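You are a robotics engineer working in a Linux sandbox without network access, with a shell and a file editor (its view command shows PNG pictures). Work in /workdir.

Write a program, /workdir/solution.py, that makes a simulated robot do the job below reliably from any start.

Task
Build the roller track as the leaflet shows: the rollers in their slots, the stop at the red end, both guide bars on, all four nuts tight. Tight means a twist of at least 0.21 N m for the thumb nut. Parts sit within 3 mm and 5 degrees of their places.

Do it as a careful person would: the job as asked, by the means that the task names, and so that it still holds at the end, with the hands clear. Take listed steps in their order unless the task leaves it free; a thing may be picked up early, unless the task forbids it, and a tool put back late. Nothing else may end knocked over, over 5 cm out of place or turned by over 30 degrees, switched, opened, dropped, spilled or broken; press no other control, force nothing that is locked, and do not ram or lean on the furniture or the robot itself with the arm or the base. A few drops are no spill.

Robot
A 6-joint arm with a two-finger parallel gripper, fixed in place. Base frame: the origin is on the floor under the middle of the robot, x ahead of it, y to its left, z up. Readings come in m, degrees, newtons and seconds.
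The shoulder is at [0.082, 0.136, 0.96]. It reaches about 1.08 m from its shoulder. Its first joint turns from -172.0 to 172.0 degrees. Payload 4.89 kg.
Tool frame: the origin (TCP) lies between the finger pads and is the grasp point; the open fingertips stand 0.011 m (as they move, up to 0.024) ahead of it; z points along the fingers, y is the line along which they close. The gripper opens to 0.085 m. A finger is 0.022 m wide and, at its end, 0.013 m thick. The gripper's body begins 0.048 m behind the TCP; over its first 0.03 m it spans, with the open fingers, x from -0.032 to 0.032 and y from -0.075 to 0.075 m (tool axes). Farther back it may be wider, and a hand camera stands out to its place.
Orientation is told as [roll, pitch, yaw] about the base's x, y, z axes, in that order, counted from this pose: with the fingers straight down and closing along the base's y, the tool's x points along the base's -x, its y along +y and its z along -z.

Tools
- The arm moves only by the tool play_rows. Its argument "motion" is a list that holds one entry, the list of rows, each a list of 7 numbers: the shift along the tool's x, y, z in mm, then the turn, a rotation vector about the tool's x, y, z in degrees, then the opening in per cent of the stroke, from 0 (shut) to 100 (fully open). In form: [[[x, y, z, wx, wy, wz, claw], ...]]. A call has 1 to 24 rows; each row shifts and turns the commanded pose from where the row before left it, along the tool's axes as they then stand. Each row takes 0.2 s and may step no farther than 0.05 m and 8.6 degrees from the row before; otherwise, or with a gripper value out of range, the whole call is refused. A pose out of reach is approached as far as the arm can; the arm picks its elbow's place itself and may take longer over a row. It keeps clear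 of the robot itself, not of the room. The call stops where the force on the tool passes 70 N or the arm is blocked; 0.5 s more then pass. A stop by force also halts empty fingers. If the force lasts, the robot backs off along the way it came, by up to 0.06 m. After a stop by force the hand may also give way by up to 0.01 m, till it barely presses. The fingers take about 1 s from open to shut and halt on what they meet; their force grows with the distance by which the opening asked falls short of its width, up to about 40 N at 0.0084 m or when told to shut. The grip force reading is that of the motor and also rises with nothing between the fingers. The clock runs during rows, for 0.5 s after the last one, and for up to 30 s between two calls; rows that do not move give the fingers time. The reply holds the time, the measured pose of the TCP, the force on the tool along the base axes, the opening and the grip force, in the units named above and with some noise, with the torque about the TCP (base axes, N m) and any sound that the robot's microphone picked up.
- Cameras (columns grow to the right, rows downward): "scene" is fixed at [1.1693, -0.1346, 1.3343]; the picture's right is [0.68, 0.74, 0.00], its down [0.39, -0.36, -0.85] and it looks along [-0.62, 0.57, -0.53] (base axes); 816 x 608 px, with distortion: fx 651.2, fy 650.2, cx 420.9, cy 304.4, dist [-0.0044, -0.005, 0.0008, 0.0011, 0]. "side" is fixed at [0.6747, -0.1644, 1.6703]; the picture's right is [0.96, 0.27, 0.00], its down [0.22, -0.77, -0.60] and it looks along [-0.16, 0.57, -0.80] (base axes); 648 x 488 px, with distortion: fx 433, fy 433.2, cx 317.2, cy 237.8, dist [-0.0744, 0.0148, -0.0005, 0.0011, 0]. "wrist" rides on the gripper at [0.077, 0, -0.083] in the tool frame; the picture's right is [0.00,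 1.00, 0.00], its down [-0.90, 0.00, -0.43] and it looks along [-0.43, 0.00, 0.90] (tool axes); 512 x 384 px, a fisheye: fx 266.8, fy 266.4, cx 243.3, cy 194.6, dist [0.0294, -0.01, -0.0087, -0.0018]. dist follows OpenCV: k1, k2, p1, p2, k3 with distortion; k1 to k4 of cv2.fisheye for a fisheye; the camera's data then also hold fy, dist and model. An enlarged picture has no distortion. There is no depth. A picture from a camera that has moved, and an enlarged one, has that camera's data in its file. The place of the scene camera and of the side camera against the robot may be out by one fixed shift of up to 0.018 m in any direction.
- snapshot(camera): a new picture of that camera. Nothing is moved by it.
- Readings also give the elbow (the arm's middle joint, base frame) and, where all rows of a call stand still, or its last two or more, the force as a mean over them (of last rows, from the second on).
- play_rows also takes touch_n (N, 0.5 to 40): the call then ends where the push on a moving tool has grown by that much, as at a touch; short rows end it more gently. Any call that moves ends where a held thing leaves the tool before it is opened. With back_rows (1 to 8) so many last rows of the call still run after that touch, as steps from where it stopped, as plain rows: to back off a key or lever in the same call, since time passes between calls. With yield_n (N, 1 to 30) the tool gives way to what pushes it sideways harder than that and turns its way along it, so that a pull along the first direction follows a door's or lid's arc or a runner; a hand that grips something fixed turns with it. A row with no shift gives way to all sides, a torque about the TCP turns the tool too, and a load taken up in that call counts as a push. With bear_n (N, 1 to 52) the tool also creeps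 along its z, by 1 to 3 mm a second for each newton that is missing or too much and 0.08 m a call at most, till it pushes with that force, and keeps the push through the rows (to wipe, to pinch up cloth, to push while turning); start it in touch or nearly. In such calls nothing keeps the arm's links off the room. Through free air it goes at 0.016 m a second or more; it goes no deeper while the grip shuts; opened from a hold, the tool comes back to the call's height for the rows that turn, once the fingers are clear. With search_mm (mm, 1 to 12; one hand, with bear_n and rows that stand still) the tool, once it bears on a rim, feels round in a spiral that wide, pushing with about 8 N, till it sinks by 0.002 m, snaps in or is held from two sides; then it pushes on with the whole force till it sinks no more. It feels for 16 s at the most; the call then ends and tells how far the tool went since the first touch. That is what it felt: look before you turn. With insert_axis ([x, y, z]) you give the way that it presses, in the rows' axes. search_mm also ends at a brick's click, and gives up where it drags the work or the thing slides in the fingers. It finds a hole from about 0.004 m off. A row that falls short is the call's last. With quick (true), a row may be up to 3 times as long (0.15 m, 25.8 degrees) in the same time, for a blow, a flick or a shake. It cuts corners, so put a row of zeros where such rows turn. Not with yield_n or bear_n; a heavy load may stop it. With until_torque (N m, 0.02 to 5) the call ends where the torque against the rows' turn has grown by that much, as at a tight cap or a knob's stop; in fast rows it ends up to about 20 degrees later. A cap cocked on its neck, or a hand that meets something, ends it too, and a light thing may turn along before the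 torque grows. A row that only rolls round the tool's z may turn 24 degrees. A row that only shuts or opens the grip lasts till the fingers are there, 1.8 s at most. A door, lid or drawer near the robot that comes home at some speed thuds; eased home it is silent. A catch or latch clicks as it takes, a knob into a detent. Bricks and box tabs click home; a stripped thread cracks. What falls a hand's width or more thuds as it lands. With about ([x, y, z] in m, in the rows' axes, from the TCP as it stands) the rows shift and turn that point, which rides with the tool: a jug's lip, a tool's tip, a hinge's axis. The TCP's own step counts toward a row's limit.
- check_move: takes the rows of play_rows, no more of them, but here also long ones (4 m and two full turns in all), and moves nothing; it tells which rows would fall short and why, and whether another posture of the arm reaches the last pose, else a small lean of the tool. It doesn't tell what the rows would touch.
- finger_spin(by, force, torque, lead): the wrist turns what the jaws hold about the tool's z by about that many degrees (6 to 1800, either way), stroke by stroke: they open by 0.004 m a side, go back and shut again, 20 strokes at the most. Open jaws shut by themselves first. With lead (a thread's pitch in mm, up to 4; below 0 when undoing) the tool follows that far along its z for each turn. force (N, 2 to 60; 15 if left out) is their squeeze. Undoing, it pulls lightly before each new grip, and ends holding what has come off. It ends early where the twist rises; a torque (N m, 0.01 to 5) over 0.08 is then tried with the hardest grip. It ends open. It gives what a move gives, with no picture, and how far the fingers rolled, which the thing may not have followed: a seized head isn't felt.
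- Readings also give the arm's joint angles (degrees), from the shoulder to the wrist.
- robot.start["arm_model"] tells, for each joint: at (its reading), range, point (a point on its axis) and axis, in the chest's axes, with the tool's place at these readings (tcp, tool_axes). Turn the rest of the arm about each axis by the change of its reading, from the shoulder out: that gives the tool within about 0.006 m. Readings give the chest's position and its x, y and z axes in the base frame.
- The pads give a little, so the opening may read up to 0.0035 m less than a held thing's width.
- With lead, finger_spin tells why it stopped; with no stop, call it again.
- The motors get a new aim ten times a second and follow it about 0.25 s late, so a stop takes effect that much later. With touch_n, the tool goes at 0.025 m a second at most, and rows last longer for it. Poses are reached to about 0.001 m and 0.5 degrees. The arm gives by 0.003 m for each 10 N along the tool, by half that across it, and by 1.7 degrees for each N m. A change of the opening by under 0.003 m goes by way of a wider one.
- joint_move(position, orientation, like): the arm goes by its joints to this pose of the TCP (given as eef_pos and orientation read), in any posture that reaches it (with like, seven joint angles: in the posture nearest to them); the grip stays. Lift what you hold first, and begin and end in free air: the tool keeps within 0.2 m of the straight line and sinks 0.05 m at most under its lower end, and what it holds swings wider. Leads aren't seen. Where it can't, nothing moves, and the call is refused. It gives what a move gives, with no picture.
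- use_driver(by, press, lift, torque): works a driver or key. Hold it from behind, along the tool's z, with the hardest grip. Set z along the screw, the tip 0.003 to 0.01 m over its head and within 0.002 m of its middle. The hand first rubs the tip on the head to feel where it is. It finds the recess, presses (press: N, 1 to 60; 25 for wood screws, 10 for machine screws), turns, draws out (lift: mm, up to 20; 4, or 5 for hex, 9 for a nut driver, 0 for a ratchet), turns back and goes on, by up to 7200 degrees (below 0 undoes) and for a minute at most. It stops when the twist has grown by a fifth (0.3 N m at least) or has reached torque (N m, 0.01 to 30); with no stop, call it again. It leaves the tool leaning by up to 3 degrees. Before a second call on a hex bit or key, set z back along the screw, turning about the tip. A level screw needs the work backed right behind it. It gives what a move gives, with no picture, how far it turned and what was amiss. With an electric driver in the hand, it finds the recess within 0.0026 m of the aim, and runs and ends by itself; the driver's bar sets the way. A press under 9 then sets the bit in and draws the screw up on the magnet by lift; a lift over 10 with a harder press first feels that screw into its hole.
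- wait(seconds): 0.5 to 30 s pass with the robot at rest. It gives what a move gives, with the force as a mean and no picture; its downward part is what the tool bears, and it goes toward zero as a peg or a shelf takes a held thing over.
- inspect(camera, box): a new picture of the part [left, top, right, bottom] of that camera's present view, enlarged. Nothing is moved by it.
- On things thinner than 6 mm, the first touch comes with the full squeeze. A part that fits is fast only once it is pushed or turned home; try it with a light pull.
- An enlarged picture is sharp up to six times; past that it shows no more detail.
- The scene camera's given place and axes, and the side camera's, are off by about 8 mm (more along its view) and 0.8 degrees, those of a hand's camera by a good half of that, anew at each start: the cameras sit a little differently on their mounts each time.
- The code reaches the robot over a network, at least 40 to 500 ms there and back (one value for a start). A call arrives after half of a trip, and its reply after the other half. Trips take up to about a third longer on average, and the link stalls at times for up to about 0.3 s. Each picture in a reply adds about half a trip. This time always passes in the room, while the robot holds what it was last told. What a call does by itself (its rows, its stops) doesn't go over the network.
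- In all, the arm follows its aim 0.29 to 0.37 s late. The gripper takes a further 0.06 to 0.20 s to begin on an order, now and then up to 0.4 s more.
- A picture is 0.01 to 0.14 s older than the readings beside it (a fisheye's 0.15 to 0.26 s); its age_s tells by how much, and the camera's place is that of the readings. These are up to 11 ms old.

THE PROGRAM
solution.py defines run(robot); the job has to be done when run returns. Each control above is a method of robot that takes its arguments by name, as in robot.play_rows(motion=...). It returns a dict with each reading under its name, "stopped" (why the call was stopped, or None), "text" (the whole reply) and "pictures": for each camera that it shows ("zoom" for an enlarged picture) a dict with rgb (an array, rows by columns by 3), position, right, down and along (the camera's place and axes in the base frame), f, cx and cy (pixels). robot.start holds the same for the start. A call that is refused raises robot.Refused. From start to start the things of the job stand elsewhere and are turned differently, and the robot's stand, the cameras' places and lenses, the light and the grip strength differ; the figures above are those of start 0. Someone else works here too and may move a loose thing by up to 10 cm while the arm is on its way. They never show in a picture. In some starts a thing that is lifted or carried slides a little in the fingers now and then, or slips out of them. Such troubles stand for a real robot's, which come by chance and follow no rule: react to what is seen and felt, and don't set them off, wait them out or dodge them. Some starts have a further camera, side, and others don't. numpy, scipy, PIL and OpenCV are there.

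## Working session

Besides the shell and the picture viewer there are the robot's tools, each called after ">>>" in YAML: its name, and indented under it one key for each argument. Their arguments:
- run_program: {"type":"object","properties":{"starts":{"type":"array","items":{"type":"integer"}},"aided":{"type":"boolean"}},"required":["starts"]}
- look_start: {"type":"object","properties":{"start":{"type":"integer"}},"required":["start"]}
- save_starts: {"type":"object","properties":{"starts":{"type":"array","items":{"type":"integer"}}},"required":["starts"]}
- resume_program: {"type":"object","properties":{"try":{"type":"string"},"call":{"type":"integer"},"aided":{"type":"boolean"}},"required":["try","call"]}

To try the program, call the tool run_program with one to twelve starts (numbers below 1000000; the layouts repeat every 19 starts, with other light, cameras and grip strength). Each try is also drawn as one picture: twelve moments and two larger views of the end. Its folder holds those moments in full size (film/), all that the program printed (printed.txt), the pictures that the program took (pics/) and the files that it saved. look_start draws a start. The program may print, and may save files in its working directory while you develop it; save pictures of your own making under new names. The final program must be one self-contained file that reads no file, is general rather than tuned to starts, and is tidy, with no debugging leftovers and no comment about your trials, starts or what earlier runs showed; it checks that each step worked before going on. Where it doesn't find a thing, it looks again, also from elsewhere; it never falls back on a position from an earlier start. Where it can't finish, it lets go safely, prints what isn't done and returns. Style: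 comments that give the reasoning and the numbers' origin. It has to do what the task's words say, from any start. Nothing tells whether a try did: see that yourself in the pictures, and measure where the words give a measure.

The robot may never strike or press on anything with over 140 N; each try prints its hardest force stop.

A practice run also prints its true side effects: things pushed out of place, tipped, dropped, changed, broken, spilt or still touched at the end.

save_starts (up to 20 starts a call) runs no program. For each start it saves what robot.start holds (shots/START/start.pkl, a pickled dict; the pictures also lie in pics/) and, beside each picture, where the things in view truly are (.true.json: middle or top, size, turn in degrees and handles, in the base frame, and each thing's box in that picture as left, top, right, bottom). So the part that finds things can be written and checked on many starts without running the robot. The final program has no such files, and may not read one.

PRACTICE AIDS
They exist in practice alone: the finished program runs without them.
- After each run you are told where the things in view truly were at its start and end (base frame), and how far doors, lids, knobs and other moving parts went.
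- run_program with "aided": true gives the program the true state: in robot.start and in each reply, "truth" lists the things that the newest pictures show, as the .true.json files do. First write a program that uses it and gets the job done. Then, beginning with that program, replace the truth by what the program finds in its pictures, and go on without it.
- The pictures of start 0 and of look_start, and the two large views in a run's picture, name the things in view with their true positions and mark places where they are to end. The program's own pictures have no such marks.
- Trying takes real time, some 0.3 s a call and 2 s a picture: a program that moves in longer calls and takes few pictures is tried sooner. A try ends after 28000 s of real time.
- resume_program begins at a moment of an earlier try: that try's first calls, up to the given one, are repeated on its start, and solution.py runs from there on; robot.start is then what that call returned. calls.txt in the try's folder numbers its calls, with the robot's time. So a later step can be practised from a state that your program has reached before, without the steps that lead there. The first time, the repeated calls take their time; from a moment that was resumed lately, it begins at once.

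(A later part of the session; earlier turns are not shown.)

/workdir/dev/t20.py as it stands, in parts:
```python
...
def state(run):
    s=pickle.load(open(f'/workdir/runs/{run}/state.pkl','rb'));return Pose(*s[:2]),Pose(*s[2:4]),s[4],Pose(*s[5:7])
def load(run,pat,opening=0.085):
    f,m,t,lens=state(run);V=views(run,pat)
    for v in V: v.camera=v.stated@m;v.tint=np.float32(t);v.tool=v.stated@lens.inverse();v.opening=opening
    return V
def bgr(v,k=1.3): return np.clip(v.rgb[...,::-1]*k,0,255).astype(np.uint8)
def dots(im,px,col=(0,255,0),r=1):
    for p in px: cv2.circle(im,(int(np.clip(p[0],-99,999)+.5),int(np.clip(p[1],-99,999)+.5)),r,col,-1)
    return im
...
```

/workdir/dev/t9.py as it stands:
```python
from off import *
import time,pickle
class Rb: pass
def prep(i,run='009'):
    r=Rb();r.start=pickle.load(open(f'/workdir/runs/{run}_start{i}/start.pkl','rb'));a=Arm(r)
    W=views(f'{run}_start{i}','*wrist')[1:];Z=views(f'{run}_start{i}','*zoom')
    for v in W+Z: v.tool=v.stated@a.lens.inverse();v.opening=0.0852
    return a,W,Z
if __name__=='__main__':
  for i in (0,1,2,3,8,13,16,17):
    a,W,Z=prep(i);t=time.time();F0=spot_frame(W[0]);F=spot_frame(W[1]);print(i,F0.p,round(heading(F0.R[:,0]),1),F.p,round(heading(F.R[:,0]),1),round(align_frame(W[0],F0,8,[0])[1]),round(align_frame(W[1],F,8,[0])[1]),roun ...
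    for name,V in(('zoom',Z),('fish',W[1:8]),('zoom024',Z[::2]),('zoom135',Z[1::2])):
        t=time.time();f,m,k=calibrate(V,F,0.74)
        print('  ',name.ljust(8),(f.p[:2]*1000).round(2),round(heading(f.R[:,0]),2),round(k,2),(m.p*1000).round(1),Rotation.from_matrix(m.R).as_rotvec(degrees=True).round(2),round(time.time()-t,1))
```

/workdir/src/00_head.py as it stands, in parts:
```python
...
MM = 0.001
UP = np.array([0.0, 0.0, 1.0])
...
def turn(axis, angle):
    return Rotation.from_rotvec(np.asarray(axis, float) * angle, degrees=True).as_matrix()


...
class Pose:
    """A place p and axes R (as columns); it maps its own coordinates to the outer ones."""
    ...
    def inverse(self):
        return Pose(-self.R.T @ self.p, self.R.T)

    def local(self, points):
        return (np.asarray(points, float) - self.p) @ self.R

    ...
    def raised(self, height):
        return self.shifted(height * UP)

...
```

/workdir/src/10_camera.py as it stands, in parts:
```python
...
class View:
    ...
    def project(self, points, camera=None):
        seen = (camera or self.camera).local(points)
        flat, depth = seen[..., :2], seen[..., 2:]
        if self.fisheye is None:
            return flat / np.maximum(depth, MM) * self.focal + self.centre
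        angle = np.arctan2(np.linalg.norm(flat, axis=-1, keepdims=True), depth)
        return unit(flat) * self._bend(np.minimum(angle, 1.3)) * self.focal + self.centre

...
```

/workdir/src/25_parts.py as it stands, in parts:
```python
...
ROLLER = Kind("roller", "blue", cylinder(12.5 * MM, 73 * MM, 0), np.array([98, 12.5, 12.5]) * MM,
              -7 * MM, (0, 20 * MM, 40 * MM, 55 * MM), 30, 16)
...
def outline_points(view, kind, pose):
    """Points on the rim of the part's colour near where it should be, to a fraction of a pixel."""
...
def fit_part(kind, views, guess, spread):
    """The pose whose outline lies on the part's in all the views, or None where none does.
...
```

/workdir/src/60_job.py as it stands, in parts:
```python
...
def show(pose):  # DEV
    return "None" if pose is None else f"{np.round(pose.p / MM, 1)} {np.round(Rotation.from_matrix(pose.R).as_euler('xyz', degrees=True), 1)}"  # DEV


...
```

```bash
cd /workdir && cat src/60_job.py
```

```text
# ---------------------------------------------------------------------------- the job

TIGHT = 0.35  # N m: the task's 0.21 and a margin for the noise of the reading
CARRY_HEIGHT = 0.15  # of the TCP over the bench: a held part clears the nuts on their studs
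LANE = np.array([[-0.3, -0.1], [0.45, 0.09]])  # over the frame, clear of the leaflet and the wall
# Place along the frame, height, yaw and lean: both ends from near by with the hand turned both
# ways give the frame's direction; the high and the leaned views give the camera's tilt.
CALIBRATION_VIEWS = [(0, 0.34, 0, 0), (0, 0.34, -90, -15), (-0.12, 0.18, -90, 0), (0.1, 0.18, -90, 0),
                     (0.1, 0.24, 0, -15), (-0.1, 0.24, 0, -15),
                     (-0.1, 0.18, 90, 0), (0.12, 0.18, 90, 0), (0, 0.34, 90, -15)]
STATIONS = [(0.40, 0.0, -45), (0.30, 0.28, -15), (0.0, 0.2, 0), (-0.30, 0.28, 25), (-0.40, 0.0, 45)]


def log(*words):  # DEV
    with open("log.txt", "a") as file:  # DEV
        print(*[np.round(w, 2) if isinstance(w, (float, np.ndarray)) else w for w in words], file=file)  # DEV


def show(pose):  # DEV
    return "None" if pose is None else f"{np.round(pose.p / MM, 1)} {np.round(Rotation.from_matrix(pose.R).as_euler('xyz', degrees=True), 1)}"  # DEV


@dataclass
class Load:
    kind: Kind
    held: Pose  # its pose in the tool's axes
    origin: Pose  # where it lay


class Job:
    def __init__(self, robot):
        self.robot, self.arm = robot, Arm(robot)
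        self.frame = self.leaflet = self.bench_end = None
        self.loose = {}  # for each kind, the rough poses of the parts not yet built in
        self.built = []  # (kind, place)
        self.bumps = np.zeros((0, 3))  # where the fingers met something that was not seen
        self.load = None  # what is in the hand

    # -------------------------------------------------------------------- getting about

    def aloft(self, pose):
        """The pose backed off along the fingers to the carrying height."""
        rise = max(0.0, self.frame.p[2] + CARRY_HEIGHT - pose.p[2])
        return self.arm.within_reach(pose.shifted(pose.R[:, 2] * rise / pose.R[2, 2]))

    def travel(self, target):
        """Goes up, along the lane, where alone the hand turns, and down to the target."""
        def in_lane(pose):
            x, y, z = self.frame.local(pose.p)
            return self.arm.within_reach(Pose(self.frame([*np.clip([x, y], *LANE), z]), pose.R))

        start, end = self.aloft(self.arm.pose), self.aloft(target)
        turned = Rotation.from_matrix(start.R.T @ end.R).magnitude()
        nearby = np.linalg.norm(end.p - start.p) < 0.06 and turned < 0.3
        way = [start, end] if nearby else [start, in_lane(start), in_lane(end), end]
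        self.arm.move(*way, target)

    def look_at(self, point, height, yaw, slant):
        """A picture of a point in the frame's axes; yaw 0 looks across the frame."""
        pose = self.arm.vantage(self.frame(point), height, heading(self.frame.R[:, 1]) + yaw, slant)
        self.travel(self.arm.within_reach(pose))
        return self.arm.picture()

    # -------------------------------------------------------------------- finding things

    def search_frame(self):
        """Looks where the scene camera shows red and yellow, then all round."""
        arm = self.arm
        picture = self.robot.start["pictures"]["scene"]
        scene = View(picture, np.median(picture["rgb"], axis=(0, 1)) / np.median(picture["rgb"]))
        points = scene.at_height(np.argwhere(scene.colours["red"] | scene.colours["yellow"])[:, ::-1],
                                 BENCH_HEIGHT) - arm.shoulder
        points = points[np.linalg.norm(points, axis=1) < 1.0]
        hint = heading(np.median(points, axis=0) if len(points) else arm.pose.p)
        for aside in (0, 25, -25, 50, -50, 75, -75):
            spot = np.array([*arm.shoulder[:2], BENCH_HEIGHT]) + 0.55 * level(hint + aside)
            pose = arm.vantage(spot, 0.42, hint + aside, slant=12)
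            arm.move(arm.pose.raised(max(0.0, pose.p[2] - arm.pose.p[2])), pose)
            self.frame = spot_frame(arm.picture())
            if self.frame is not None:
                view = self.look_at([0, 0, 0], 0.34, 0, 10)
                self.frame = spot_frame(view)
            if self.frame is not None:
                bays = self.frame(box((-0.11, -0.06, 0.06, 0.11), (-0.04, 0.04), (0,)))
                tint = np.median(sample(view.rgb, view.project(bays)[None])[0], axis=0)
                arm.tint = tint / tint[1]
                return
        raise Failure("the track's frame was not found")

    def feel_bench_height(self):
        """Touches the red cross piece, which the frame holds at a known height."""
        x, _, top = CROSS_PIECES[-1]
        self.arm.grip(0.0)
        above = Pose(self.frame([x, 0, top + 0.05]), tool_axes(heading(self.frame.R[:, 1])))
        self.travel(above)
        if not self.arm.feel(above.raised(-0.06), 3):
            raise Failure("the frame is not where it was seen")
        return self.arm.pose.p[2] - tip_reach(0.0) - top

    def find_frame(self):
        arm = self.arm
        for _ in range(3):
            self.search_frame()
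            across, views = heading(self.frame.R[:, 1]), []
            for x, height, yaw, lean in CALIBRATION_VIEWS:
                arm.move(arm.vantage(self.frame([x, 0, 0]), height, across + yaw, 0, lean))
                self.robot.wait(seconds=0.5)  # the last joint creeps after a turn
                views.append(arm.close_up(arm.pose([0, 0, 0.5]), 170))
            bench = self.feel_bench_height()
            self.frame, arm.mount, agreement = calibrate(views, self.frame, bench)
            arm.grip(FULL_OPENING)
            log("frame", show(self.frame), "mount", show(arm.mount), agreement)  # DEV
            import pickle  # DEV
            pickle.dump((self.frame.p, self.frame.R, arm.mount.p, arm.mount.R, arm.tint, arm.lens.p, arm.lens.R), open("state.pkl", "wb"))  # DEV
            if agreement > 0.45:
                return
            arm.mount = ORIGIN
        raise Failure("the frame could not be measured")

    def sightings(self, view, kind):
        """The loose parts of a kind in a view: not drawn ones, built-in ones or the frame's own."""
        def taken_for(pose, place):  # a higher thing shows on the same ray
            spot = view.at_height(view.project(pose.p), place.p[2])
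            aside = np.abs(place.local(spot)[:2])
            parallel = kind is NUT or abs(pose.R[:, 0] @ place.R[:, 0]) > 0.99
            return parallel and np.all(aside < kind.half[:2] + [0, 2 * MM])

        fixed = [place for other, place in self.built if other is kind]
        if kind is STOP:
            fixed.append(self.frame.nudged([SLOT_X[-1] / MM, 0, SLOT_FLOOR / MM / 2, 0, 0, 90]))
        found = sight(view, kind, self.frame.p[2] + (20 * MM if kind is ROLLER else kind.half[2]))
        found = [pose for pose in found if not any(taken_for(pose, place) for place in fixed)
                 and np.linalg.norm(pose.p - self.arm.shoulder) < 1.2]
        if self.leaflet is None:
            return found
        return [pose for pose in found
                if on_sheet(self.leaflet, view.camera.p, unit(pose.p - view.camera.p)[None]) < 0]

    def survey(self):
        """Looks over the whole bench for the loose parts and for what stands in the way."""
        self.arm.grip(FULL_OPENING)
        views = [self.look_at([x, y, 0], 0.36, yaw, 22) for x, y, yaw in STATIONS]
        self.leaflet = find_leaflet(views[1:4], self.frame)
        self.bench_end = find_bench_end(views[4], self.frame)
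        for kind in (ROLLER, STOP, BAR, NUT):
            found = [(np.linalg.norm(pose.p - view.camera.p), pose)
                     for view in views for pose in self.sightings(view, kind)]
            self.loose[kind] = []
            for _, pose in sorted(found, key=lambda entry: entry[0]):  # the nearest view is best
                if not any(same_part(kind, pose, other) for other in self.loose[kind]):
                    self.loose[kind].append(pose)
        log("survey", [len(v) for v in self.loose.values()], "end", self.bench_end, self.leaflet and show(self.frame.inverse() @ self.leaflet))  # DEV

    def obstacles(self, kind, part, view=None):
        """Points on top of all that stands round a part."""
        teeth, crosses = frame_boxes()
        points = [self.frame(grid(face[:2], face[2:4], face[4], 4 * MM)) for face in teeth + crosses]
        points += [self.frame(box((-STUD_X, STUD_X), (-RAIL_Y, RAIL_Y), (STUD_TOP,))), self.bumps]
        points += [top_of(*entry) for entry in self.built]
        wall = grid((0, 0.4), (-0.3, 0.6), self.bench_end - 12 * MM, 10 * MM)  # it is 15 mm behind
        points.append(self.frame(wall[:, ::-1]))
        if self.leaflet is not None:
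            points.append(self.leaflet(grid(*np.outer(LEAFLET_SIZE / 2, (-1, 1)), 0, 10 * MM)))
        if view is not None:
            others = ~widened(view.cover(part(kind.body * 1.05)), 4)
            for other in (ROLLER, STOP, BAR):
                mask = ndimage.binary_erosion(view.colours[other.colour]) & others
                pixels = np.argwhere(mask[::3, ::3])[:, ::-1] * 3
                middle = part.p[2] if other is kind else self.frame.p[2] + other.half[2]
                points.append(view.at_height(pixels, middle) + other.half[2] * UP)
            points += [nut(NUT.body * [3, 3, 1]) for nut in self.sightings(view, NUT)
                       if kind is not NUT or not same_part(NUT, nut, part)]
        points = np.vstack(points)
        return points[np.linalg.norm(points[:, :2] - part.p[:2], axis=1) < 0.25]

    # -------------------------------------------------------------------- picking up

    def plan(self, kind, part, obstacles, roomy=1 * MM):
        """The plainest grasp that the arm reaches with room round the hand, or None."""
        best, least = None, np.inf
        for grasp in grasps(kind, part, self.frame.p[2]):
            if grasp.cost >= least:
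                break
            if self.arm.reaches(grasp.tool) and self.arm.reaches(grasp.tool.nudged([0, 0, -55, 0, 0, 0])):
                gap = clearance(grasp.tool.local(obstacles), grasp.opening)
                turned = Rotation.from_matrix(self.arm.pose.R.T @ grasp.tool.R).magnitude()
                cost = grasp.cost + max(0.0, 5 - gap / MM) + 0.3 * turned
                cost += max(0.0, 2 - self.arm.posture(grasp.tool)[2] / 0.02)
                if gap > roomy and cost < least:
                    best, least = grasp, cost
        return best

    def next_part(self, kind, place):
        """The loose part to take next: first any that lies in the frame, then the nearest."""
        def rank(pose):
            x, y, _ = np.abs(self.frame.local(pose.p))
            if x < RAIL_HALF_LENGTH + 20 * MM and y < RAIL_Y + RAIL_HALF_WIDTH:
                return -1.0
            return -y if kind is BAR else np.linalg.norm(pose.p - place.p)  # outer bars make room

        for _ in range(2):
            if self.loose.get(kind):
                return self.loose[kind].pop(int(np.argmin([rank(pose) for pose in self.loose[kind]])))
            self.survey()
        raise Failure(f"no loose {kind.name} was found")

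    def locate(self, kind, rough):
        """Goes over a part and measures it; gives its pose and the picture, or None."""
        for _ in range(3):
            grasp = self.plan(kind, rough, self.obstacles(kind, rough), roomy=-1.0)
            if grasp is None:
                return None
            self.travel(self.aloft(grasp.tool))
            self.arm.grip(60 * MM)
            view = self.arm.picture()
            seen = [pose for pose in self.sightings(view, kind) if apart(kind, pose, rough) < 0.13]
            if not seen:
                return None
            found = min(seen, key=lambda pose: apart(kind, pose, rough))
            if kind is BAR and same_part(kind, found, rough):  # one end is out of the picture
                found = found.shifted(found.local(rough.p)[0] * found.R[:, 0])
            part = measure(kind, [view], found, [8, 5, 15, 0.01, 5, 5] if kind is ROLLER else [8, 5, 0.1, 0.01, 0.05, 5])
            log("locate", kind.name, show(self.frame.inverse() @ found), show(part and self.frame.inverse() @ part))  # DEV
            if part is not None and apart(kind, part, rough) < 25 * MM:
                return part, view
            rough = part or found
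        return None

    def fetch(self, kind, place):
        """Picks up a loose part of this kind."""
        arm = self.arm
        for _ in range(10):
            located = self.locate(kind, self.next_part(kind, place))
            if located is None:
                continue
            part, view = located
            self.loose[kind] = [pose for pose in self.loose[kind] if not same_part(kind, pose, part)]
            self.loose[kind].append(part)
            obstacles = self.obstacles(kind, part, view)
            grasp = self.plan(kind, part, obstacles)
            if grasp is None:
                self.drag(kind, part, obstacles)
                continue
            # It may have been moved meanwhile, and a near picture is more exact.
            arm.grip(grasp.opening)
            self.travel(grasp.tool.nudged([0, 0, -55, 0, 0, 0]))
            near = measure(kind, [view, self.close_up(kind, part)], part, [3, 3, 5, 0.01, 3, 3] if kind is ROLLER else [3, 3, 0.1, 0.01, 0.05, 3])
            log("near", show(near and self.frame.inverse() @ near), "grasp", show(part.inverse() @ grasp.tool), grasp.opening / MM)  # DEV
            if near is None or apart(kind, near, part) > 6 * MM:
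                continue
            if self.take(kind, near @ part.inverse() @ grasp.tool, grasp.opening):
                self.loose[kind].pop()
                held = arm.pose.inverse() @ near
                self.load = Load(kind, held.shifted([0, -held.p[1], 0]), near)  # the fingers centre it
                arm.back_off(55 * MM)
                log("lifted", show(self.load.held), arm.width / MM, arm.force, np.array(arm.reply["ft_torque"]))  # DEV
                return
        raise Failure(f"no {kind.name} could be picked up")

    def close_up(self, kind, part):
        return self.arm.close_up(part([0, 0, kind.half[2]]), 45) if kind is NUT else \
            self.arm.close_up(self.arm.pose([0.02, 0, 0.05]), 180)

    def take(self, kind, tool, opening):
        """Lowers the fingers round a part and shuts them; says if they hold it."""
        arm = self.arm
        arm.settle(tool.nudged([0, 0, -35, 0, 0, 0]), 0.6 * MM)
        touched = arm.feel(tool, 4)
        short = -tool.local(arm.pose.p)[2]
        log("take: miss", tool.local(arm.pose.p) / MM, arm.force, arm.reply["stopped"] and "touched")  # DEV
        if short > 3.5 * MM:
            sides = box((-5 * MM, 5 * MM), (-1, 1), (tip_reach(opening),))
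            sides[:, 1] *= (opening + FINGER_THICKNESS) / 2
            self.bumps = np.vstack([self.bumps, arm.pose(sides)])
        else:
            arm.settle(tool.nudged([0, 0, -max(0.0, short / MM + 0.5) * touched, 0, 0, 0]), 0.6 * MM)
            arm.grip(0.0)
            if self.holds(kind):
                return True
            log("empty", arm.width / MM)  # DEV
            arm.grip(opening)
        arm.move(tool.nudged([0, 0, -55, 0, 0, 0]), stride=15 * MM)
        return False

    def holds(self, kind):
        """The pads give, so the opening reads up to 3.5 mm less than the part is wide."""
        return -5.5 * MM < self.arm.width - 2 * kind.half[1] < 2 * MM

    def release(self):
        self.arm.grip(2 * self.load.kind.half[1] + 6 * MM)
        self.load = None
        self.arm.back_off(60 * MM)

    def put_back(self):
        """Lays the held part down where it lay."""
        tool = self.load.origin @ self.load.held.inverse()
        self.travel(self.arm.within_reach(tool.nudged([0, 0, -50, 0, 0, 0])))
        self.arm.feel(tool.nudged([0, 0, 12, 0, 0, 0]), 3)
        self.release()

    def drag(self, kind, part, obstacles):
        """Slides a part that has no room for the fingers into the open, by pressing on its top."""
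        arm, top = self.arm, top_of(kind, part)
        ways = [level(heading(part.R[:, 1]) + angle) for angle in range(0, 360, 30 if kind is NUT else 180)]
        tall = obstacles[obstacles[:, 2] > top[:, 2].max() + 10 * MM]
        for distance, way in itertools.product(np.arange(10, 61, 5) * MM, ways):
            shift = way * (distance + 8 * MM)  # the pads give before the part follows
            gaps = np.abs(part.shifted(shift).local(tall)[:, :2]) - kind.half[:2]
            grasp = self.plan(kind, part.shifted(way * distance), obstacles, roomy=4 * MM)
            if grasp is None or gaps.max(axis=1).min(initial=1.0) < 5 * MM:
                continue
            # The shut fingers are narrowest along the tool's x.
            for aside, yaw in itertools.product((0, 4 * MM, 8 * MM), (0, 180)):
                tool = Pose([*part.p[:2], top[:, 2].max() + tip_reach(0.0)] + aside * way,
                            tool_axes(heading(way) + yaw))
                if arm.reaches(tool.raised(0.03)) and clearance(tool.local(obstacles), 0.0) > 2 * MM:
                    arm.grip(0.0)
                    self.travel(tool.raised(0.05))
                    arm.settle(tool.raised(0.035), 0.6 * MM)
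                    if arm.feel(tool.raised(-4 * MM), 3):
                        arm.play(arm.steps([arm.pose.shifted(shift)], 4 * MM), bear_n=8)
                    log("drag", shift @ self.frame.R / MM, (arm.pose.p - tool.p) @ self.frame.R / MM, arm.force, arm.reply["text"][:300])  # DEV
                    arm.move(arm.pose.raised(0.05), stride=15 * MM)
                    return

    # -------------------------------------------------------------------- building in

    def tool_for(self, place):
        """The tool pose that puts the held part in its place, the way round that has most room."""
        kind, held = self.load.kind, self.load.held
        if kind is ROLLER:  # it is round, so the hand need not lean across it
            side = unit(np.cross([0, 0, -1], held.R[:, 0]))
            held = Pose(held.p, np.column_stack([held.R[:, 0], side, np.cross(held.R[:, 0], side)]))
        obstacles = self.obstacles(kind, place)

        def cost(tool):
            gap = clearance(tool.local(obstacles), 2 * kind.half[1] + 6 * MM)
            turned = Rotation.from_matrix(self.arm.pose.R.T @ tool.R).magnitude()
            return turned * kind.half[0] / 0.05 - min(gap / MM, 3) + 99 * (not self.arm.reaches(tool))

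        return min((place.nudged([0, 0, 0, 0, 0, yaw]) @ held.inverse()
                    for yaw in range(0, 360, 15 if kind is NUT else 180)), key=cost)

    def measure_load(self):
        """Measures the held part anew, since it may have slid."""
        kind, held = self.load.kind, self.load.held
        if not self.holds(kind):
            raise Mishap("the part has left the fingers")
        view = self.close_up(kind, self.arm.pose @ held)
        part = measure(kind, [view], view.tool @ held, [4, 0.5, 2, 0.01 if kind is ROLLER else 0.5, 6, 0.5])
        log("in hand", show(part and view.tool.inverse() @ part), self.arm.width / MM)  # DEV
        if part is not None:
            self.load.held = view.tool.inverse() @ part

    def seat(self, place, entry):
        """Lowers the held part into its place, from entry above it, and lets go."""
        arm, kind = self.arm, self.load.kind
        for miss in ((0, 0), (0, 0), (1.2, 0), (-1.2, 0)):
            # It is measured where nothing of its own colour lies behind it.
            aside = -unit(place.p - self.frame.p) * [1, 1, 0] * (0.0 if kind in (ROLLER, NUT) else 0.06)
            self.travel(self.tool_for(place).shifted(aside + 0.06 * UP))
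            self.measure_load()
            tool = self.tool_for(place.nudged([*miss, 0, 0, 0, 0]))
            arm.move(tool.raised(0.06), tool.raised(entry), stride=15 * MM)
            arm.settle(tool.raised(entry))
            log("entry", (arm.pose.p - tool.p) @ self.frame.R / MM)  # DEV
            arm.feel(tool.raised(-3 * MM), 5)
            log("seat", (arm.pose.p - tool.p) @ self.frame.R / MM, arm.force, np.array(arm.reply["ft_torque"]), arm.reply["stopped"] and "touched")  # DEV
            if arm.pose.p[2] - tool.p[2] < 4 * MM:
                return self.release()
            arm.move(arm.pose.raised(entry), stride=15 * MM)
        raise Mishap("the part does not go into its place")

    def sits(self, view, kind, place):
        """Whether the part's colour fills its place in this view."""
        if kind is NUT:
            nut = slide_to_ring(view, place)
            log("sits nut", show(nut and place.inverse() @ nut))  # DEV
            return nut is not None and np.linalg.norm(nut.p - place.p) < 4 * MM
        cover = ndimage.binary_erosion(view.cover(place(kind.body)), iterations=2) & ~view.hidden
        filled = ndimage.binary_fill_holes(view.colours[kind.colour])[cover]
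        log("sits", kind.name, len(filled), float(filled.mean()))  # DEV
        return len(filled) > 100 and filled.mean() > 0.9

    def recover(self):
        """Empties the hand, and raises it."""
        self.arm.grip(self.arm.claw / 100 * FULL_OPENING)
        if self.load is not None and self.arm.width > 5 * MM:
            self.put_back()
        self.load = None
        self.arm.move(self.aloft(self.arm.pose), stride=15 * MM)

    def build_in(self, kind, place, entry):
        for attempt in range(5):
            try:
                if attempt:
                    self.recover()
                    self.survey()  # wherever the part is now, it has to be found again
                self.fetch(kind, place)
                self.seat(place, entry)
                if self.sits(self.close_up(kind, place), kind, place):
                    return self.built.append((kind, place))
            except Mishap as mishap:
                log("MISHAP", mishap, show(self.frame.inverse() @ self.arm.pose), self.arm.width / MM, self.arm.reply["time_s"])  # DEV
                print(f"{kind.name}: {mishap}")
        raise Failure(f"a {kind.name} could not be built in")

    def tighten(self, x, y):
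        """Screws down the nut that sits on this stud."""
        arm, opening = self.arm, 2 * NUT.half[1] + 10 * MM
        # At the red end the fingers have to sweep over the stop.
        tips = (STOP_TOP if x > 0 else BAR_TOP + 5 * MM) + 1.5 * MM
        tool = Pose(self.frame([x, y, tips + tip_reach(2 * NUT.half[1])]), tool_axes(heading(self.frame.R[:, 1])))
        arm.grip(opening)
        self.travel(tool.raised(0.03))
        arm.feel(tool, 4)
        for _ in range(10):
            arm.settle(Pose(tool.p, tool_axes(split(arm.pose.R)[0])))
            stopped, rolled = arm.spin(450, TIGHT)
            log("spin", (arm.pose.p - tool.p) @ self.frame.R / MM, split(arm.pose.R)[0], rolled, stopped, [(t["centre"], t["yaw"]) for t in arm.reply.get("truth", []) if t["name"] == "thumb nut" and np.linalg.norm(t["centre"] - tool.p) < 0.05])  # DEV
            if stopped and rolled < 20:
                break
        arm.move(tool.raised(0.04), stride=15 * MM)
        arm.grip(0.0)
        arm.feel(tool.raised(-3 * MM), 3)
        log("nut top", (self.frame.local(arm.pose.p)[2] - tip_reach(0.0)) / MM)  # DEV
        arm.move(tool.raised(0.04), stride=15 * MM)

    def place(self, x, y, z, yaw):
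        return Pose(self.frame([x, y, z]), self.frame.R @ turn(UP, yaw))

    def build(self):
        self.find_frame()
        self.survey()
        for x in SLOT_X[:-1]:  # the axle is 8 mm thick; the body sinks 22 mm between the rails
            self.build_in(ROLLER, self.place(x, 0, SLOT_FLOOR + 4 * MM, 90), 25 * MM)
        self.build_in(STOP, self.place(SLOT_X[-1], 0, STOP_TOP - STOP.half[2], 90), 17 * MM)
        for y in (-RAIL_Y, RAIL_Y):
            self.build_in(BAR, self.place(0, y, BAR_TOP - BAR.half[2], 0), 33 * MM)
        for x, y in itertools.product((STUD_X, -STUD_X), (RAIL_Y, -RAIL_Y)):
            self.build_in(NUT, self.place(x, y, THREAD_START + NUT.half[2], 0), 11 * MM)
            self.tighten(x, y)
        self.arm.grip(FULL_OPENING)
        self.look_at([0, 0, 0], 0.36, 0, 10)


def apart(kind, one, other):
    """How far two sightings are apart; a long part may be seen only in part."""
    along, across, _ = np.abs(one.local(other.p))
    return np.hypot(max(0.0, along - 0.5 * kind.half[0] * (kind is BAR)), across)


def same_part(kind, one, other):
    along, across, _ = np.abs(one.local(other.p))
    return along < 1.2 * kind.half[0] and across < 1.6 * kind.half[1:].max()


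def measure(kind, views, guess, spread):
    if kind is NUT:
        return slide_to_ring(views[-1], guess)
    part = fit_part(kind, views, guess, spread)
    return slide_to_hole(views[-1], part) if kind is BAR and part is not None else part


def run(robot):
    job = Job(robot)
    try:
        job.build()
    except (Failure, Mishap, robot.Refused) as reason:
        print(f"Not finished: {reason}")
        log("FAILED", reason)  # DEV
        job.recover()
```

```bash
cd /workdir && cat src/30_frame.py | head -60; cat build.sh dev/lg.sh dev/t20.py dev/off.py dev/truth.py dev/p_notight.py; tail -30 runs/019_start3/log.txt; ls runs/019_start3/pics | tail -12
```

```text
# ---------------------------------------------------------------------------- the frame

def frame_boxes():
    """The rails' teeth and the cross pieces, each as (x from, x to, y from, y to, height)."""
    mouth = 6 * MM  # half a slot's width at the top of its chamfers
    starts = [-RAIL_HALF_LENGTH, *(SLOT_X + mouth)]
    ends = [*(SLOT_X - mouth), RAIL_HALF_LENGTH]
    teeth = [(x0, x1, y - RAIL_HALF_WIDTH, y + RAIL_HALF_WIDTH, RAIL_TOP)
             for y in (-RAIL_Y, RAIL_Y) for x0, x1 in zip(starts, ends)]
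    return teeth, [(x - half, x + half, -RAIL_INNER, RAIL_INNER, top) for x, half, top in CROSS_PIECES]


def frame_edges(view, frame):
    """Points on the frame's outline against the bench in this view, and their outward normals.

    A side that faces away from the camera ends in its top edge, any other at the bench.
    """
    teeth, crosses = frame_boxes()
    edges = [([x, y, top], [0, side, 0]) for x0, x1, y0, y1, top in teeth
             for y, side in ((y0, -1), (y1, 1)) for x in np.linspace(x0, x1, 6)[1:-1]
             if abs(y) > RAIL_Y or not any(c0 < x < c1 for c0, c1, *_ in crosses)]
    edges += [([x, y, top], [side, 0, 0]) for x0, x1, y0, y1, top in crosses
              for x, side in ((x0, -1), (x1, 1)) for y in np.linspace(y0, y1, 26)[2:-2]]
    points, normals = np.array(edges, float).swapaxes(0, 1)
    points[:, 2] *= np.sum((points - frame.local(view.camera.p)) * normals, axis=1) > 0
    seen = view.sees(frame(points), 8)
    return points[seen], normals[seen]


def edge_contrast(view, frame, places, gap):
    """For places near the frame's, how many edge points are lighter gap mm outside than inside."""
    points, normals = frame_edges(view, frame)
    if len(points) < 40:
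        return np.zeros(len(places))
    green = view.rgb[..., 1]  # red is dark in it; yellow must be no lighter than the bench
    grey = np.log(np.minimum(green, np.percentile(green, 70)).astype(np.float32) + 10)
    outer, inner = (sample(grey, view.project([place(points + side * gap * MM * normals)
                                               for place in places])) for side in (1, -1))
    return np.tanh((outer - inner) / 0.3).sum(axis=1)


def align_frame(view, frame, gap, shifts, heights, yaws):
    """Of these shifts (mm) and turns of the frame, the one with most contrast, and that."""
    places = [frame.nudged([x, y, z, 0, 0, yaw])
              for x, y, z, yaw in itertools.product(shifts, shifts, heights, yaws)]
    contrast = edge_contrast(view, frame, places, gap)
    return places[np.argmax(contrast)], contrast.max()


def spot_frame(view):
    """The frame as it appears in one picture from above, or None.

    Any red strip may be its cross piece; the right one has the frame's edges running from it.
    The height is left free: it takes up the camera's error along its view.
    """
    x, _, top = CROSS_PIECES[-1]
    steps = np.arange(-3, 4)
    found = []
    for strip in strips(view, "red", BENCH_HEIGHT + top, 2 * RAIL_INNER, 24 * MM):
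        for side in (-90, 90):
#!/bin/bash
# usage: build.sh [final] [probe.py]  -> solution.py
cd /workdir
python3 - "$@" <<'P'
import glob,sys
args=sys.argv[1:];final='final' in args;args=[a for a in args if a!='final']
parts=[open(f).read().strip('\n') for f in sorted(glob.glob('src/*.py'))+args]
s='\n\n\n'.join(parts)+'\n'
if final:
    s=''.join(l for l in s.splitlines(True) if not l.rstrip().endswith('# DEV'))
    while '\n\n\n\n' in s: s=s.replace('\n\n\n\n','\n\n\n')
open('solution.py','w').write(s)
P
python3 -m py_compile solution.py
#!/bin/bash
# digest of the logs: only what is unusual
for d in "$@"; do echo "== $d"; python3 - $d <<'P'
import sys,re
L=open(sys.argv[1]+'/log.txt').read().split('\n');n=0;out=[]
def nums(s): return [float(x) for x in re.findall(r'-?\d+\.?\d*(?:e[-+]\d+)?',s)]
lift=None
for l in L:
    w=l.split(' ')[0]
    if w=='sits':
        n+=1
        if 'None' in l or ('nut' not in l and nums(l)[-1]<.96): out.append(f'#{n} '+l)
    elif w=='lifted': lift=nums(l)
    elif w=='in':
        v=nums(l)
        if 'None' in l or abs(v[0]-lift[0])>2 or abs(v[2]-lift[2])>2.5 or abs(v[4]-lift[4])>2.5: out.append(f'#{n+1} '+l+' was '+str(lift[:5]))
    elif w=='seat':
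        if abs(nums(l)[2])>2: out.append(f'#{n+1} seat '+str(nums(l)[:3]))
    elif w=='take:':
        if 'touched' in l: out.append(f'#{n+1} take '+str(nums(l)[:3]))
    elif w in('locate','near'):
        if 'None' in l: out.append(f'#{n+1} '+l)
    elif w=='nut':
        if abs(nums(l)[0]-79)>.4: out.append(l)
    elif w in('frame','survey','drag','MISHAP','FAILED','empty') or w.isupper(): out.append(f'#{n+1} '+l)
print('\n'.join(re.sub(r' +',' ',o)[:170] for o in out[:45]))
P
done
from off import *
import pickle,sys
def state(run):
    s=pickle.load(open(f'/workdir/runs/{run}/state.pkl','rb'));return Pose(*s[:2]),Pose(*s[2:4]),s[4],Pose(*s[5:7])
def load(run,pat,opening=0.085):
    f,m,t,lens=state(run);V=views(run,pat)
    for v in V: v.camera=v.stated@m;v.tint=np.float32(t);v.tool=v.stated@lens.inverse();v.opening=opening
    return V
def bgr(v,k=1.3): return np.clip(v.rgb[...,::-1]*k,0,255).astype(np.uint8)
def dots(im,px,col=(0,255,0),r=1):
    for p in px: cv2.circle(im,(int(np.clip(p[0],-99,999)+.5),int(np.clip(p[1],-99,999)+.5)),r,col,-1)
    return im
if __name__=='__main__':
    run=sys.argv[1];f,m,t,lens=state(run);Z=load(run,'*zoom');ims=[]
    for v in Z[:6]:
        im=dots(bgr(v),v.project(f(frame_edges(v,f)[0])),(0,0,255));ims.append(dots(im,match_edges(v,f,1.5*MM)[1]))
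    ims+=[bgr(v) for v in Z[6:8]]
    cv2.imwrite('../view/a.png',mont(ims,4,0.85))
import sys,glob,json,importlib
sys.path.insert(0,'/workdir');sys.path.insert(0,'/workdir/dev')
import solution as S
from solution import *
from mont import mont
np.set_printoptions(precision=4,suppress=True,linewidth=160)
def pic(f):
    c=json.load(open(f[:-4]+'.json' if f.endswith('.png') else f));c['rgb']=cv2.imread(f.rsplit('.',1)[0]+'.png')[...,::-1].copy();return c
def views(d,pat='*'):
    out=[]
    for f in sorted(glob.glob(glob.glob('/workdir/runs/'+d)[0]+'/pics/'+pat+'.json')):
        v=View(pic(f));v.name=f.split('/')[-1][:-5];out.append(v)
    return out
import json,glob
def truth(i):
    out={}
    for f in glob.glob(f'/workdir/shots/{i}/pics/*.true.json'):
        for t in json.load(open(f))['things']:
            out[(t['name'],tuple(t.get('centre',t.get('top'))))]=t
    return [out[k] for k in sorted(out)]
if __name__=='__main__':
    for i in range(19):
        print('==',i)
        for t in truth(i):
            if t['name']=='track roller' and t['tilt']==0 and abs(t['centre'][2]-0.766)<0.002: 
                print('  r',t['centre'][:2],t['yaw'],end=';');continue
            print('\n  ',{k:v for k,v in t.items() if k not in('box',)} if t['name'] not in('thumb nut','guide bar','end stop','track roller','roller holder') else (t['name'],t['centre'],t['yaw'],t['tilt']),end='')
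        print()
Job.tighten = lambda *a: None
entry [-0.47  0.89 25.2 ]
seat [-0.4  -0.73  1.1 ] [-0.7  2.3 -0.7] [ 0.1  -0.04  0.06] touched
sits roller 6636 1.0
locate roller [409.9   6.9  20. ] [ 0.   0.  97.7] [410.7   1.5  23.6] [-0.  -0.9 97.9]
near [410.3   1.5  24.3] [-0.  -0.7 97.9] grasp [ 0.   0.  15.8] [180.   0. 180.] 37.0
take: miss [-0.59  0.45 -0.54] [ 0.6  0.3 -0.7] None
lifted [ 0.4  0.  15.8] [-179.8    0.3 -179.9] 24.5 [-0.1   0.08 -0.83] [-0.01  0.03  0.01]
in hand [ 0.1 -0.1 13.8] [-179.8    0.5  180. ] 24.5
entry [-0.06 -0.09 24.76]
seat [-0.49  0.06  0.66] [-2.4  2.3 -0.3] [ 0.11 -0.03  0.12] touched
sits roller 6881 1.0
locate roller [465.7  15.   20. ] [ 0.   0.  98.1] [466.3   9.1  23.2] [ 0.  -1.2 97.9]
near [466.3   8.9  24.6] [ 0.  -0.5 98. ] grasp [ 0.   0.  15.8] [180.   0. 180.] 37.0
take: miss [-0.77  0.02 -0.05] [-0.4  0.4  0.4] None
lifted [ 0.9  0.  14.8] [ 179.9    0.2 -179.8] 24.9 [ 0.18 -0.1  -1.07] [ 0.    0.02 -0.02]
in hand [ 0.7 -0.1 15.4] [179.9   0.4 179.9] 24.9
entry [-0.3  -0.05 24.66]
seat [-0.72  1.51  0.96] [-0.8  0.5  0.6] [ 0.05 -0.04  0.01] touched
sits roller 6600 0.99
locate roller [-499.1   62.6   20. ] [  0.    0.  101.6] [-501.2   63.     7. ] [  0.   -1.8 101. ]
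locate roller [-499.6   61.    20. ] [  0.    0.  101.5] [-499.6   61.     8.8] [  0.   -1.3 101.3]
locate roller [-500.2   62.    20. ] [  0.    0.  101.6] [-500.    62.5    7.6] [  0.   -1.6 101.3]
locate roller [-499.9   61.5   20. ] [  0.    0.  101.2] [-499.9   62.     7.5] [ -0.   -1.7 101.3]
locate roller [-499.8   61.4   20. ] [  0.    0.  101.4] [-499.6   61.1    8.2] [  0.   -1.4 101.3]
locate roller [-499.6   61.9   20. ] [  0.    0.  101.3] [-500.1   62.6    7. ] [  0.   -1.8 101.3]
locate roller [-500.1   61.7   20. ] [  0.    0.  101.3] [-499.9   61.2    8.2] [ -0.   -1.5 101.3]
locate roller [-499.7   61.8   20. ] [  0.    0.  101.4] [-499.6   62.     7.7] [  0.   -1.5 101.3]
locate roller [-499.5   61.4   20. ] [  0.    0.  101.3] [-499.7   62.     7.4] [  0.   -1.9 101.3]
locate roller [-499.9   61.4   20. ] [  0.    0.  101.5] [-499.7   61.4    8.5] [  0.   -1.6 101.3]
FAILED no roller could be picked up
308_wrist.json
308_wrist.png
311_wrist.json
311_wrist.png
315_wrist.json
315_wrist.png
318_wrist.json
318_wrist.png
321_wrist.json
321_wrist.png
324_wrist.json
324_wrist.png
```

```bash
cd /workdir && cat dev/t15.py dev/t19.py; grep -n -A40 "locate end stop" runs/019_start1/log.txt | head -70
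```

```text
from t9 import *
from truth import truth
import os
def full(i):
    a,W,Z=prep(i);fn=f'/workdir/view/cal{i}.pkl'
    if not os.path.exists(fn):
        F=spot_frame(W[1]);f,m,k=calibrate(Z,F,0.74);print(i,f.p,heading(f.R[:,0]),m.p,k);pickle.dump((f.p,f.R,m.p,m.R),open(fn,'wb'))
    p,R,mp,mR=pickle.load(open(fn,'rb'));f=Pose(p,R);m=Pose(mp,mR)
    bays=np.array([[[x, y, 0.0] for x in (-0.11, -0.06, 0.06, 0.11) for y in (-0.04, 0.04)]])
    t=np.median(sample(W[1].rgb,W[1].project(f(bays)))[0],axis=0);t=(t/t[1]).astype(np.float32)
    for v in W+Z:
        v.camera=v.stated@m;v.tint=t
        for k in('balanced','hidden','colours'): v.__dict__.pop(k,None)
    return a,W,Z,f
if __name__=='__main__':
  ims=[];big=[]
  for i in (0,1,2,3,8,13,16,17):
    a,W,Z,f=full(i)
    for t in truth(i):
        if t['name']=='thumb nut':
            v=W[9];q=v.project(np.array(t['centre'])).astype(int);ims.append(np.clip(cv2.getRectSubPix(v.balanced[...,::-1].copy(),(36,36),(float(q[0]),float(q[1])))*1.4,0,255).astype(np.uint8))
    if i in(1,16): big+=[np.clip(W[k].balanced[...,::-1]*1.2,0,255).astype(np.uint8) for k in(8,9,11,12)]
  A=mont(ims,16,3.2);B=mont(big,4,0.9);cv2.imwrite('../view/a.png',np.vstack([A[:,:1840],B[:,:1840]]))
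from t15 import *
for i in (0,1,2,3,8,13,16,17):
    a,W,Z,f=full(i);j=Job(a.robot);j.frame=f;it=iter(W[8:]);j.look_at=lambda *x:next(it);j.arm.grip=lambda *x:0
    t=time.time();j.survey();out=[]
    for K in j.loose:
        for p in j.loose[K]:
            g=j.plan(K,p,j.obstacles(K,p))
            if g is None or g.cost>1: out.append((K.name,f.local(p.p)[:2].round(2).tolist(),g and round(float(g.cost),1),g and round(np.linalg.norm(split(g.tool.R)[1]))))
    print('   ',round(time.time()-t,1),out)
print([f.local(p.p).round(2) for p in j.loose[NUT]])
69:locate end stop [-343.5  280.4   21. ] [ 0.   0.  19.2] [-350.2  276.7   21. ] [ 0.   0.  18.6]
70-near [-349.9  276.9   21. ] [ 0.  -0.  18.6] grasp [-0.  -3.2 20.7] [164.   0. 180.] 33.79
71-take: miss [-0.34  0.36 -0.  ] [-0.4 -0.1 -0.3] None
72-lifted [ 0.3  0.  21.7] [164.  -0. 180.] 15.8 [-0.44  0.09 -1.08] [0.   0.   0.01]
73-in hand [-0.  -3.  27.7] [ 164.8    2.7 -179.9] 15.8
74-entry [-0.22 -0.36 17.3 ]
75-seat [ 0.41 -0.29  5.6 ] [-0.3 -1.5  0.6] [-0.01 -0.03 -0.02] touched
76-in hand [-0.4 -3.2 28.1] [ 165.2    4.3 -179.9] 15.8
77-entry [-0.2  -1.04 17.19]
78-seat [ 0.64 -0.47  4.89] [-0.4  0.   0.4] [ 0.05 -0.12 -0.07] touched
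79-in hand [-0.1 -3.2 28.1] [ 165.6    5.7 -179.9] 15.8
80-entry [-0.11 -0.43 16.76]
81-seat [0.67 1.05 4.76] [-0.3 -1.5  0. ] [ 0.07 -0.11 -0.02] touched
82-in hand [ 0.1 -3.1 28.1] [ 166.     7.  -179.9] 15.8
83-entry [-0.26  0.45 16.52]
84-seat [1.02 0.31 4.62] [0.2 0.1 0.2] [ 0.09 -0.05 -0.1 ] touched
85-MISHAP the part does not go into its place [184.5   2.9 103.1] [165.9  -6.6 -88.4] 15.8 602.9
86-survey [0, 1, 2, 4] end -0.54 [ 36.7 363.5 133.5] [64.   0.   8.5]
87:locate end stop [-361.1  285.6   21. ] [   0.     0.  -161.7] [-353.6  286.2   21. ] [  -0.   -0. -161.]
88-near [-353.8  285.9   21. ] [  -0.   -0. -161.] grasp [ 0.   4.6 19.9] [-156.    0. -180.] 36.54
89-take: miss [0.71 0.72 0.87] [0.3 0.  0.5] None
90-lifted [ 0.4  0.  21.5] [-156.    -0.5 -179.9] 16.0 [-0.04 -0.22 -1.13] [-0.04  0.01 -0.04]
91-in hand None 16.0
92-entry [ 0.25  0.25 16.68]
93-seat [ 0.68  0.39 12.48] [ 0.9 -0.4 -0.4] [ 0.03 -0.09 -0.02] touched
94-in hand None 16.0
95-entry [ 0.11  0.25 17.68]
96-seat [ 0.75 -0.67 12.48] [ 0.9 -1.2  0. ] [ 0.01 -0.09 -0.03] touched
97-in hand None 16.0
98-entry [-0.1   1.1  16.98]
99-seat [-0.03  0.6  12.78] [ 0.2 -1.   0. ] [ 0.04 -0.07  0.04] touched
100-in hand None 16.0
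101-entry [ 0.04 -0.04 17.18]
102-seat [ 0.68 -0.11 12.48] [ 0.3 -0.5 -0.7] [-0.04 -0.05  0.01] touched
103-MISHAP the part does not go into its place [189.3  -1.  101.4] [-156.2    0.3   90.2] 16.0 766.8
104-survey [0, 1, 2, 4] end -0.54 [ 36.7 363.8 133.5] [64.   0.   8.6]
105:locate end stop [-344.3  270.4   21. ] [   0.     0.  -160.9] None
106:locate end stop [-344.3  270.7   21. ] [   0.     0.  -160.9] None
107:locate end stop [-344.1  270.7   21. ] [   0.     0.  -160.8] None
108-survey [0, 1, 2, 4] end -0.54 [ 37.  363.6 133.5] [64.   0.   8.5]
109:locate end stop [-344.3  270.5   21. ] [   0.    0. -161.] None
110:locate end stop [-344.4  270.6   21. ] [   0.     0.  -160.9] None
111:locate end stop [-344.5  270.4   21. ] [   0.     0.  -160.8] None
112-survey [0, 1, 2, 4] end -0.54 [ 37.1 363.6 133.5] [64.   0.   8.6]
113:locate end stop [-344.3  270.7   21. ] [   0.     0.  -161.2] None
114:locate end stop [-344.3  270.5   21. ] [   0.     0.  -160.5] None
115:locate end stop [-344.2  270.6   21. ] [   0.     0.  -160.8] None
116-survey [0, 1, 2, 4] end -0.54 [ 36.8 363.4 133.5] [64.   0.   8.5]
117:locate end stop [-344.2  270.2   21. ] [   0.     0.  -160.6] None
118:locate end stop [-344.3  270.6   21. ] [   0.     0.  -160.8] None
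119:locate end stop [-344.3  270.5   21. ] [   0.     0.  -160.7] None
120-survey [0, 1, 2, 4] end -0.54 [ 36.8 363.5 133.5] [64.   0.   8.5]
121:locate end stop [-344.3  270.3   21. ] [   0.     0.  -161.2] None
122:locate end stop [-344.3  270.5   21. ] [   0.     0.  -160.3] None
123:locate end stop [-344.3  270.3   21. ] [   0.     0.  -160.6] None
124-survey [0, 1, 2, 4] end -0.54 [ 36.7 363.1 133.5] [64.   0.   8.6]
125:locate end stop [-344.8  270.4   21. ] [   0.     0.  -161.2] None
126:locate end stop [-344.2  270.4   21. ] [   0.     0.  -160.9] None
127:locate end stop [-344.1  270.4   21. ] [   0.     0.  -161.1] None
128-survey [0, 1, 2, 4] end -0.54 [ 37.  363.4 133.5] [64.   0.   8.4]
129:locate end stop [-344.4  270.3   21. ] [   0.     0.  -160.9] None
130:locate end stop [-344.2  270.5   21. ] [   0.    0. -161.] None
131:locate end stop [-344.4  270.7   21. ] [   0.    0. -161.] None
132-survey [0, 1, 2, 4] end -0.54 [ 36.8 363.3 133.5] [64.   0.   8.5]
133:locate end stop [-344.3  270.4   21. ] [   0.     0.  -160.7] None
134:locate end stop [-344.   270.6   21. ] [   0.     0.  -160.6] None
135:locate end stop [-344.4  270.8   21. ] [   0.     0.  -160.9] None
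136-survey [0, 1, 2, 4] end -0.54 [ 36.8 363.4 133.5] [64.   0.   8.6]
137:locate end stop [-344.2  270.1   21. ] [   0.     0.  -161.1] None
138:locate end stop [-344.   270.4   21. ] [   0.     0.  -160.8] None
```

```bash
cd /workdir/dev && cat > t21.py <<'E'
from t20 import *
run='019_start3';f,m,t,lens=state(run)
v=load(run,'324_wrist',0.06)[0]
g=f@Pose(np.array([-499.9,61.4,12.5])*MM,turn(UP,101.3))
px=outline_points(v,ROLLER,g)
im=cv2.resize(bgr(v),None,fx=2,fy=2)
dots(im,px*2+.5,(0,255,0),0)
p=fit_part(ROLLER,[v],g.raised(0.0075),[8,5,15,.01,5,5]);print(show(f.inverse()@p), f.local(v.camera.p))
dots(im,v.project(p(ROLLER.body))*2+.5,(0,0,255),0)
cv2.imwrite('../view/a.png',im)
E
python3 t21.py
```

```text
[-499.7   61.4    8.5] [  0.   -1.6 101.3] [-0.4781 -0.0432  0.2325]
```

View /workdir/view/a.png

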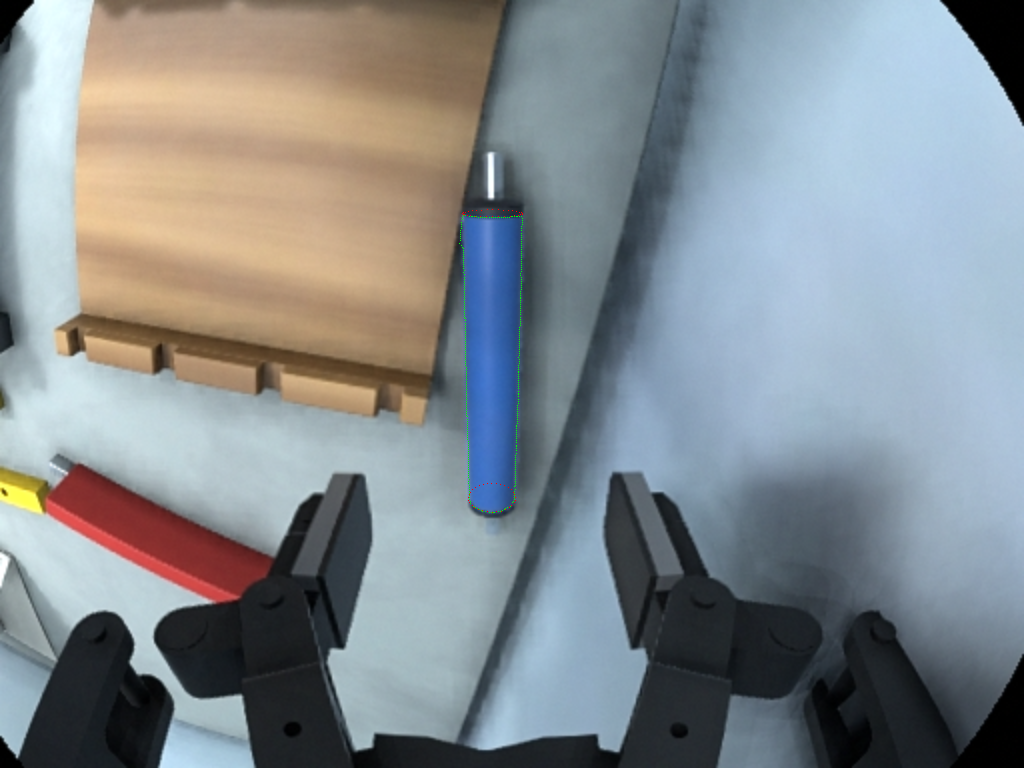

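```bash
cd /workdir && grep -E "^spin|nut top" runs/018_start4/log.txt | cut -c1-330 | head -18; grep -n "finger_spin" runs/018_start4/calls.txt | head -3; grep -n "inspect" runs/019_start1/calls.txt | sed -n 34,48p | cut -c1-100; cat runs/019_start0/log.txt | grep -n -B6 -A6 "^empty" | cut -c1-200
```

```text
spin [-0.23  0.84 -0.62] -44.9 450.0 None [([0.596, 0.43, 0.815], 92.0)]
spin [-0.87  1.05 -0.22] 44.9 450.0 None [([0.596, 0.43, 0.813], 1.0)]
spin [-0.37  0.69 -1.22] -44.7 450.0 None [([0.596, 0.43, 0.812], -88.0)]
spin [-0.52  0.98 -1.22] 45.2 450.0 None [([0.596, 0.43, 0.811], -179.0)]
spin [-0.09  1.26  0.08] 16.2 374.0 the twist at the wrist rose to the torque asked for [([0.596, 0.43, 0.81], 152.0)]
spin [-0.66  0.41  0.28] 10.3 1.0 the twist at the wrist rose to the torque asked for [([0.596, 0.43, 0.81], 149.0)]
nut top 78.96
spin [ 0.22  0.69 -0.72] -45.1 450.0 None [([0.468, 0.302, 0.815], 49.0)]
spin [-0.42  0.76 -0.52] 45.4 450.0 None [([0.468, 0.302, 0.813], -40.0)]
spin [-0.28  0.61 -0.12] -44.6 450.0 None [([0.468, 0.302, 0.812], -130.0)]
spin [-0.21  1.11 -0.72] -134.6 450.0 None [([0.468, 0.302, 0.811], 140.0)]
spin [-0.35  0.68 -0.02] 2.4 382.0 the twist at the wrist rose to the torque asked for [([0.468, 0.302, 0.81], 107.0)]
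spin [-0.56  0.76  0.28] -1.8 1.0 the twist at the wrist rose to the torque asked for [([0.468, 0.302, 0.81], 104.0)]
nut top 78.96
spin [-0.6   0.4  -0.82] -44.9 450.0 None [([0.374, 0.653, 0.815], 89.0)]
spin [-0.81  0.33 -0.52] 44.8 450.0 None [([0.374, 0.653, 0.813], -1.0)]
spin [ 0.25  0.4  -0.72] -45.2 450.0 None [([0.374, 0.653, 0.812], -91.0)]
spin [-0.46  0.26 -0.92] 44.9 450.0 None [([0.374, 0.653, 0.811], 180.0)]
376:376 641.7 s finger_spin
382:382 686.8 s finger_spin
388:388 723.4 s finger_spin
269:269 516.5 s inspect
275:275 531.4 s inspect
285:285 550.1 s inspect
295:295 569.1 s inspect
305:305 587.6 s inspect
337:337 661.1 s inspect
353:353 696.9 s inspect
363:363 715.1 s inspect
373:373 733.2 s inspect
383:383 751.6 s inspect
108-sits guide bar 10058 1.0
109-ring 0.55
110-locate thumb nut [289.2 180.9   9. ] [ 0.  0. 45.] [289.2 181.1   9. ] [ 0.  0. 45.]
111-ring 0.94
112-near [290.  181.7   9. ] [ 0.  0. 45.] grasp [ 0.   0.  18.4] [180.   0. 135.] 40.0
113-take: miss [-0.06  0.06  0.04] [0.4 0.7 0.8] None
114:empty 0.2
115-ring 0.49
116-locate thumb nut [351.3 142.2   9. ] [ 0.  0. 45.] [351.2 142.3   9. ] [ 0.  0. 45.]
117-ring 0.56
118-locate thumb nut [351.5 142.2   9. ] [ 0.  0. 45.] [351.5 142.2   9. ] [ 0.  0. 45.]
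119-ring 0.94
120-near [352.2 142.5   9. ] [ 0.  0. 45.] grasp [ 0.   0.  18.4] [180.   0. 135.] 40.0
```

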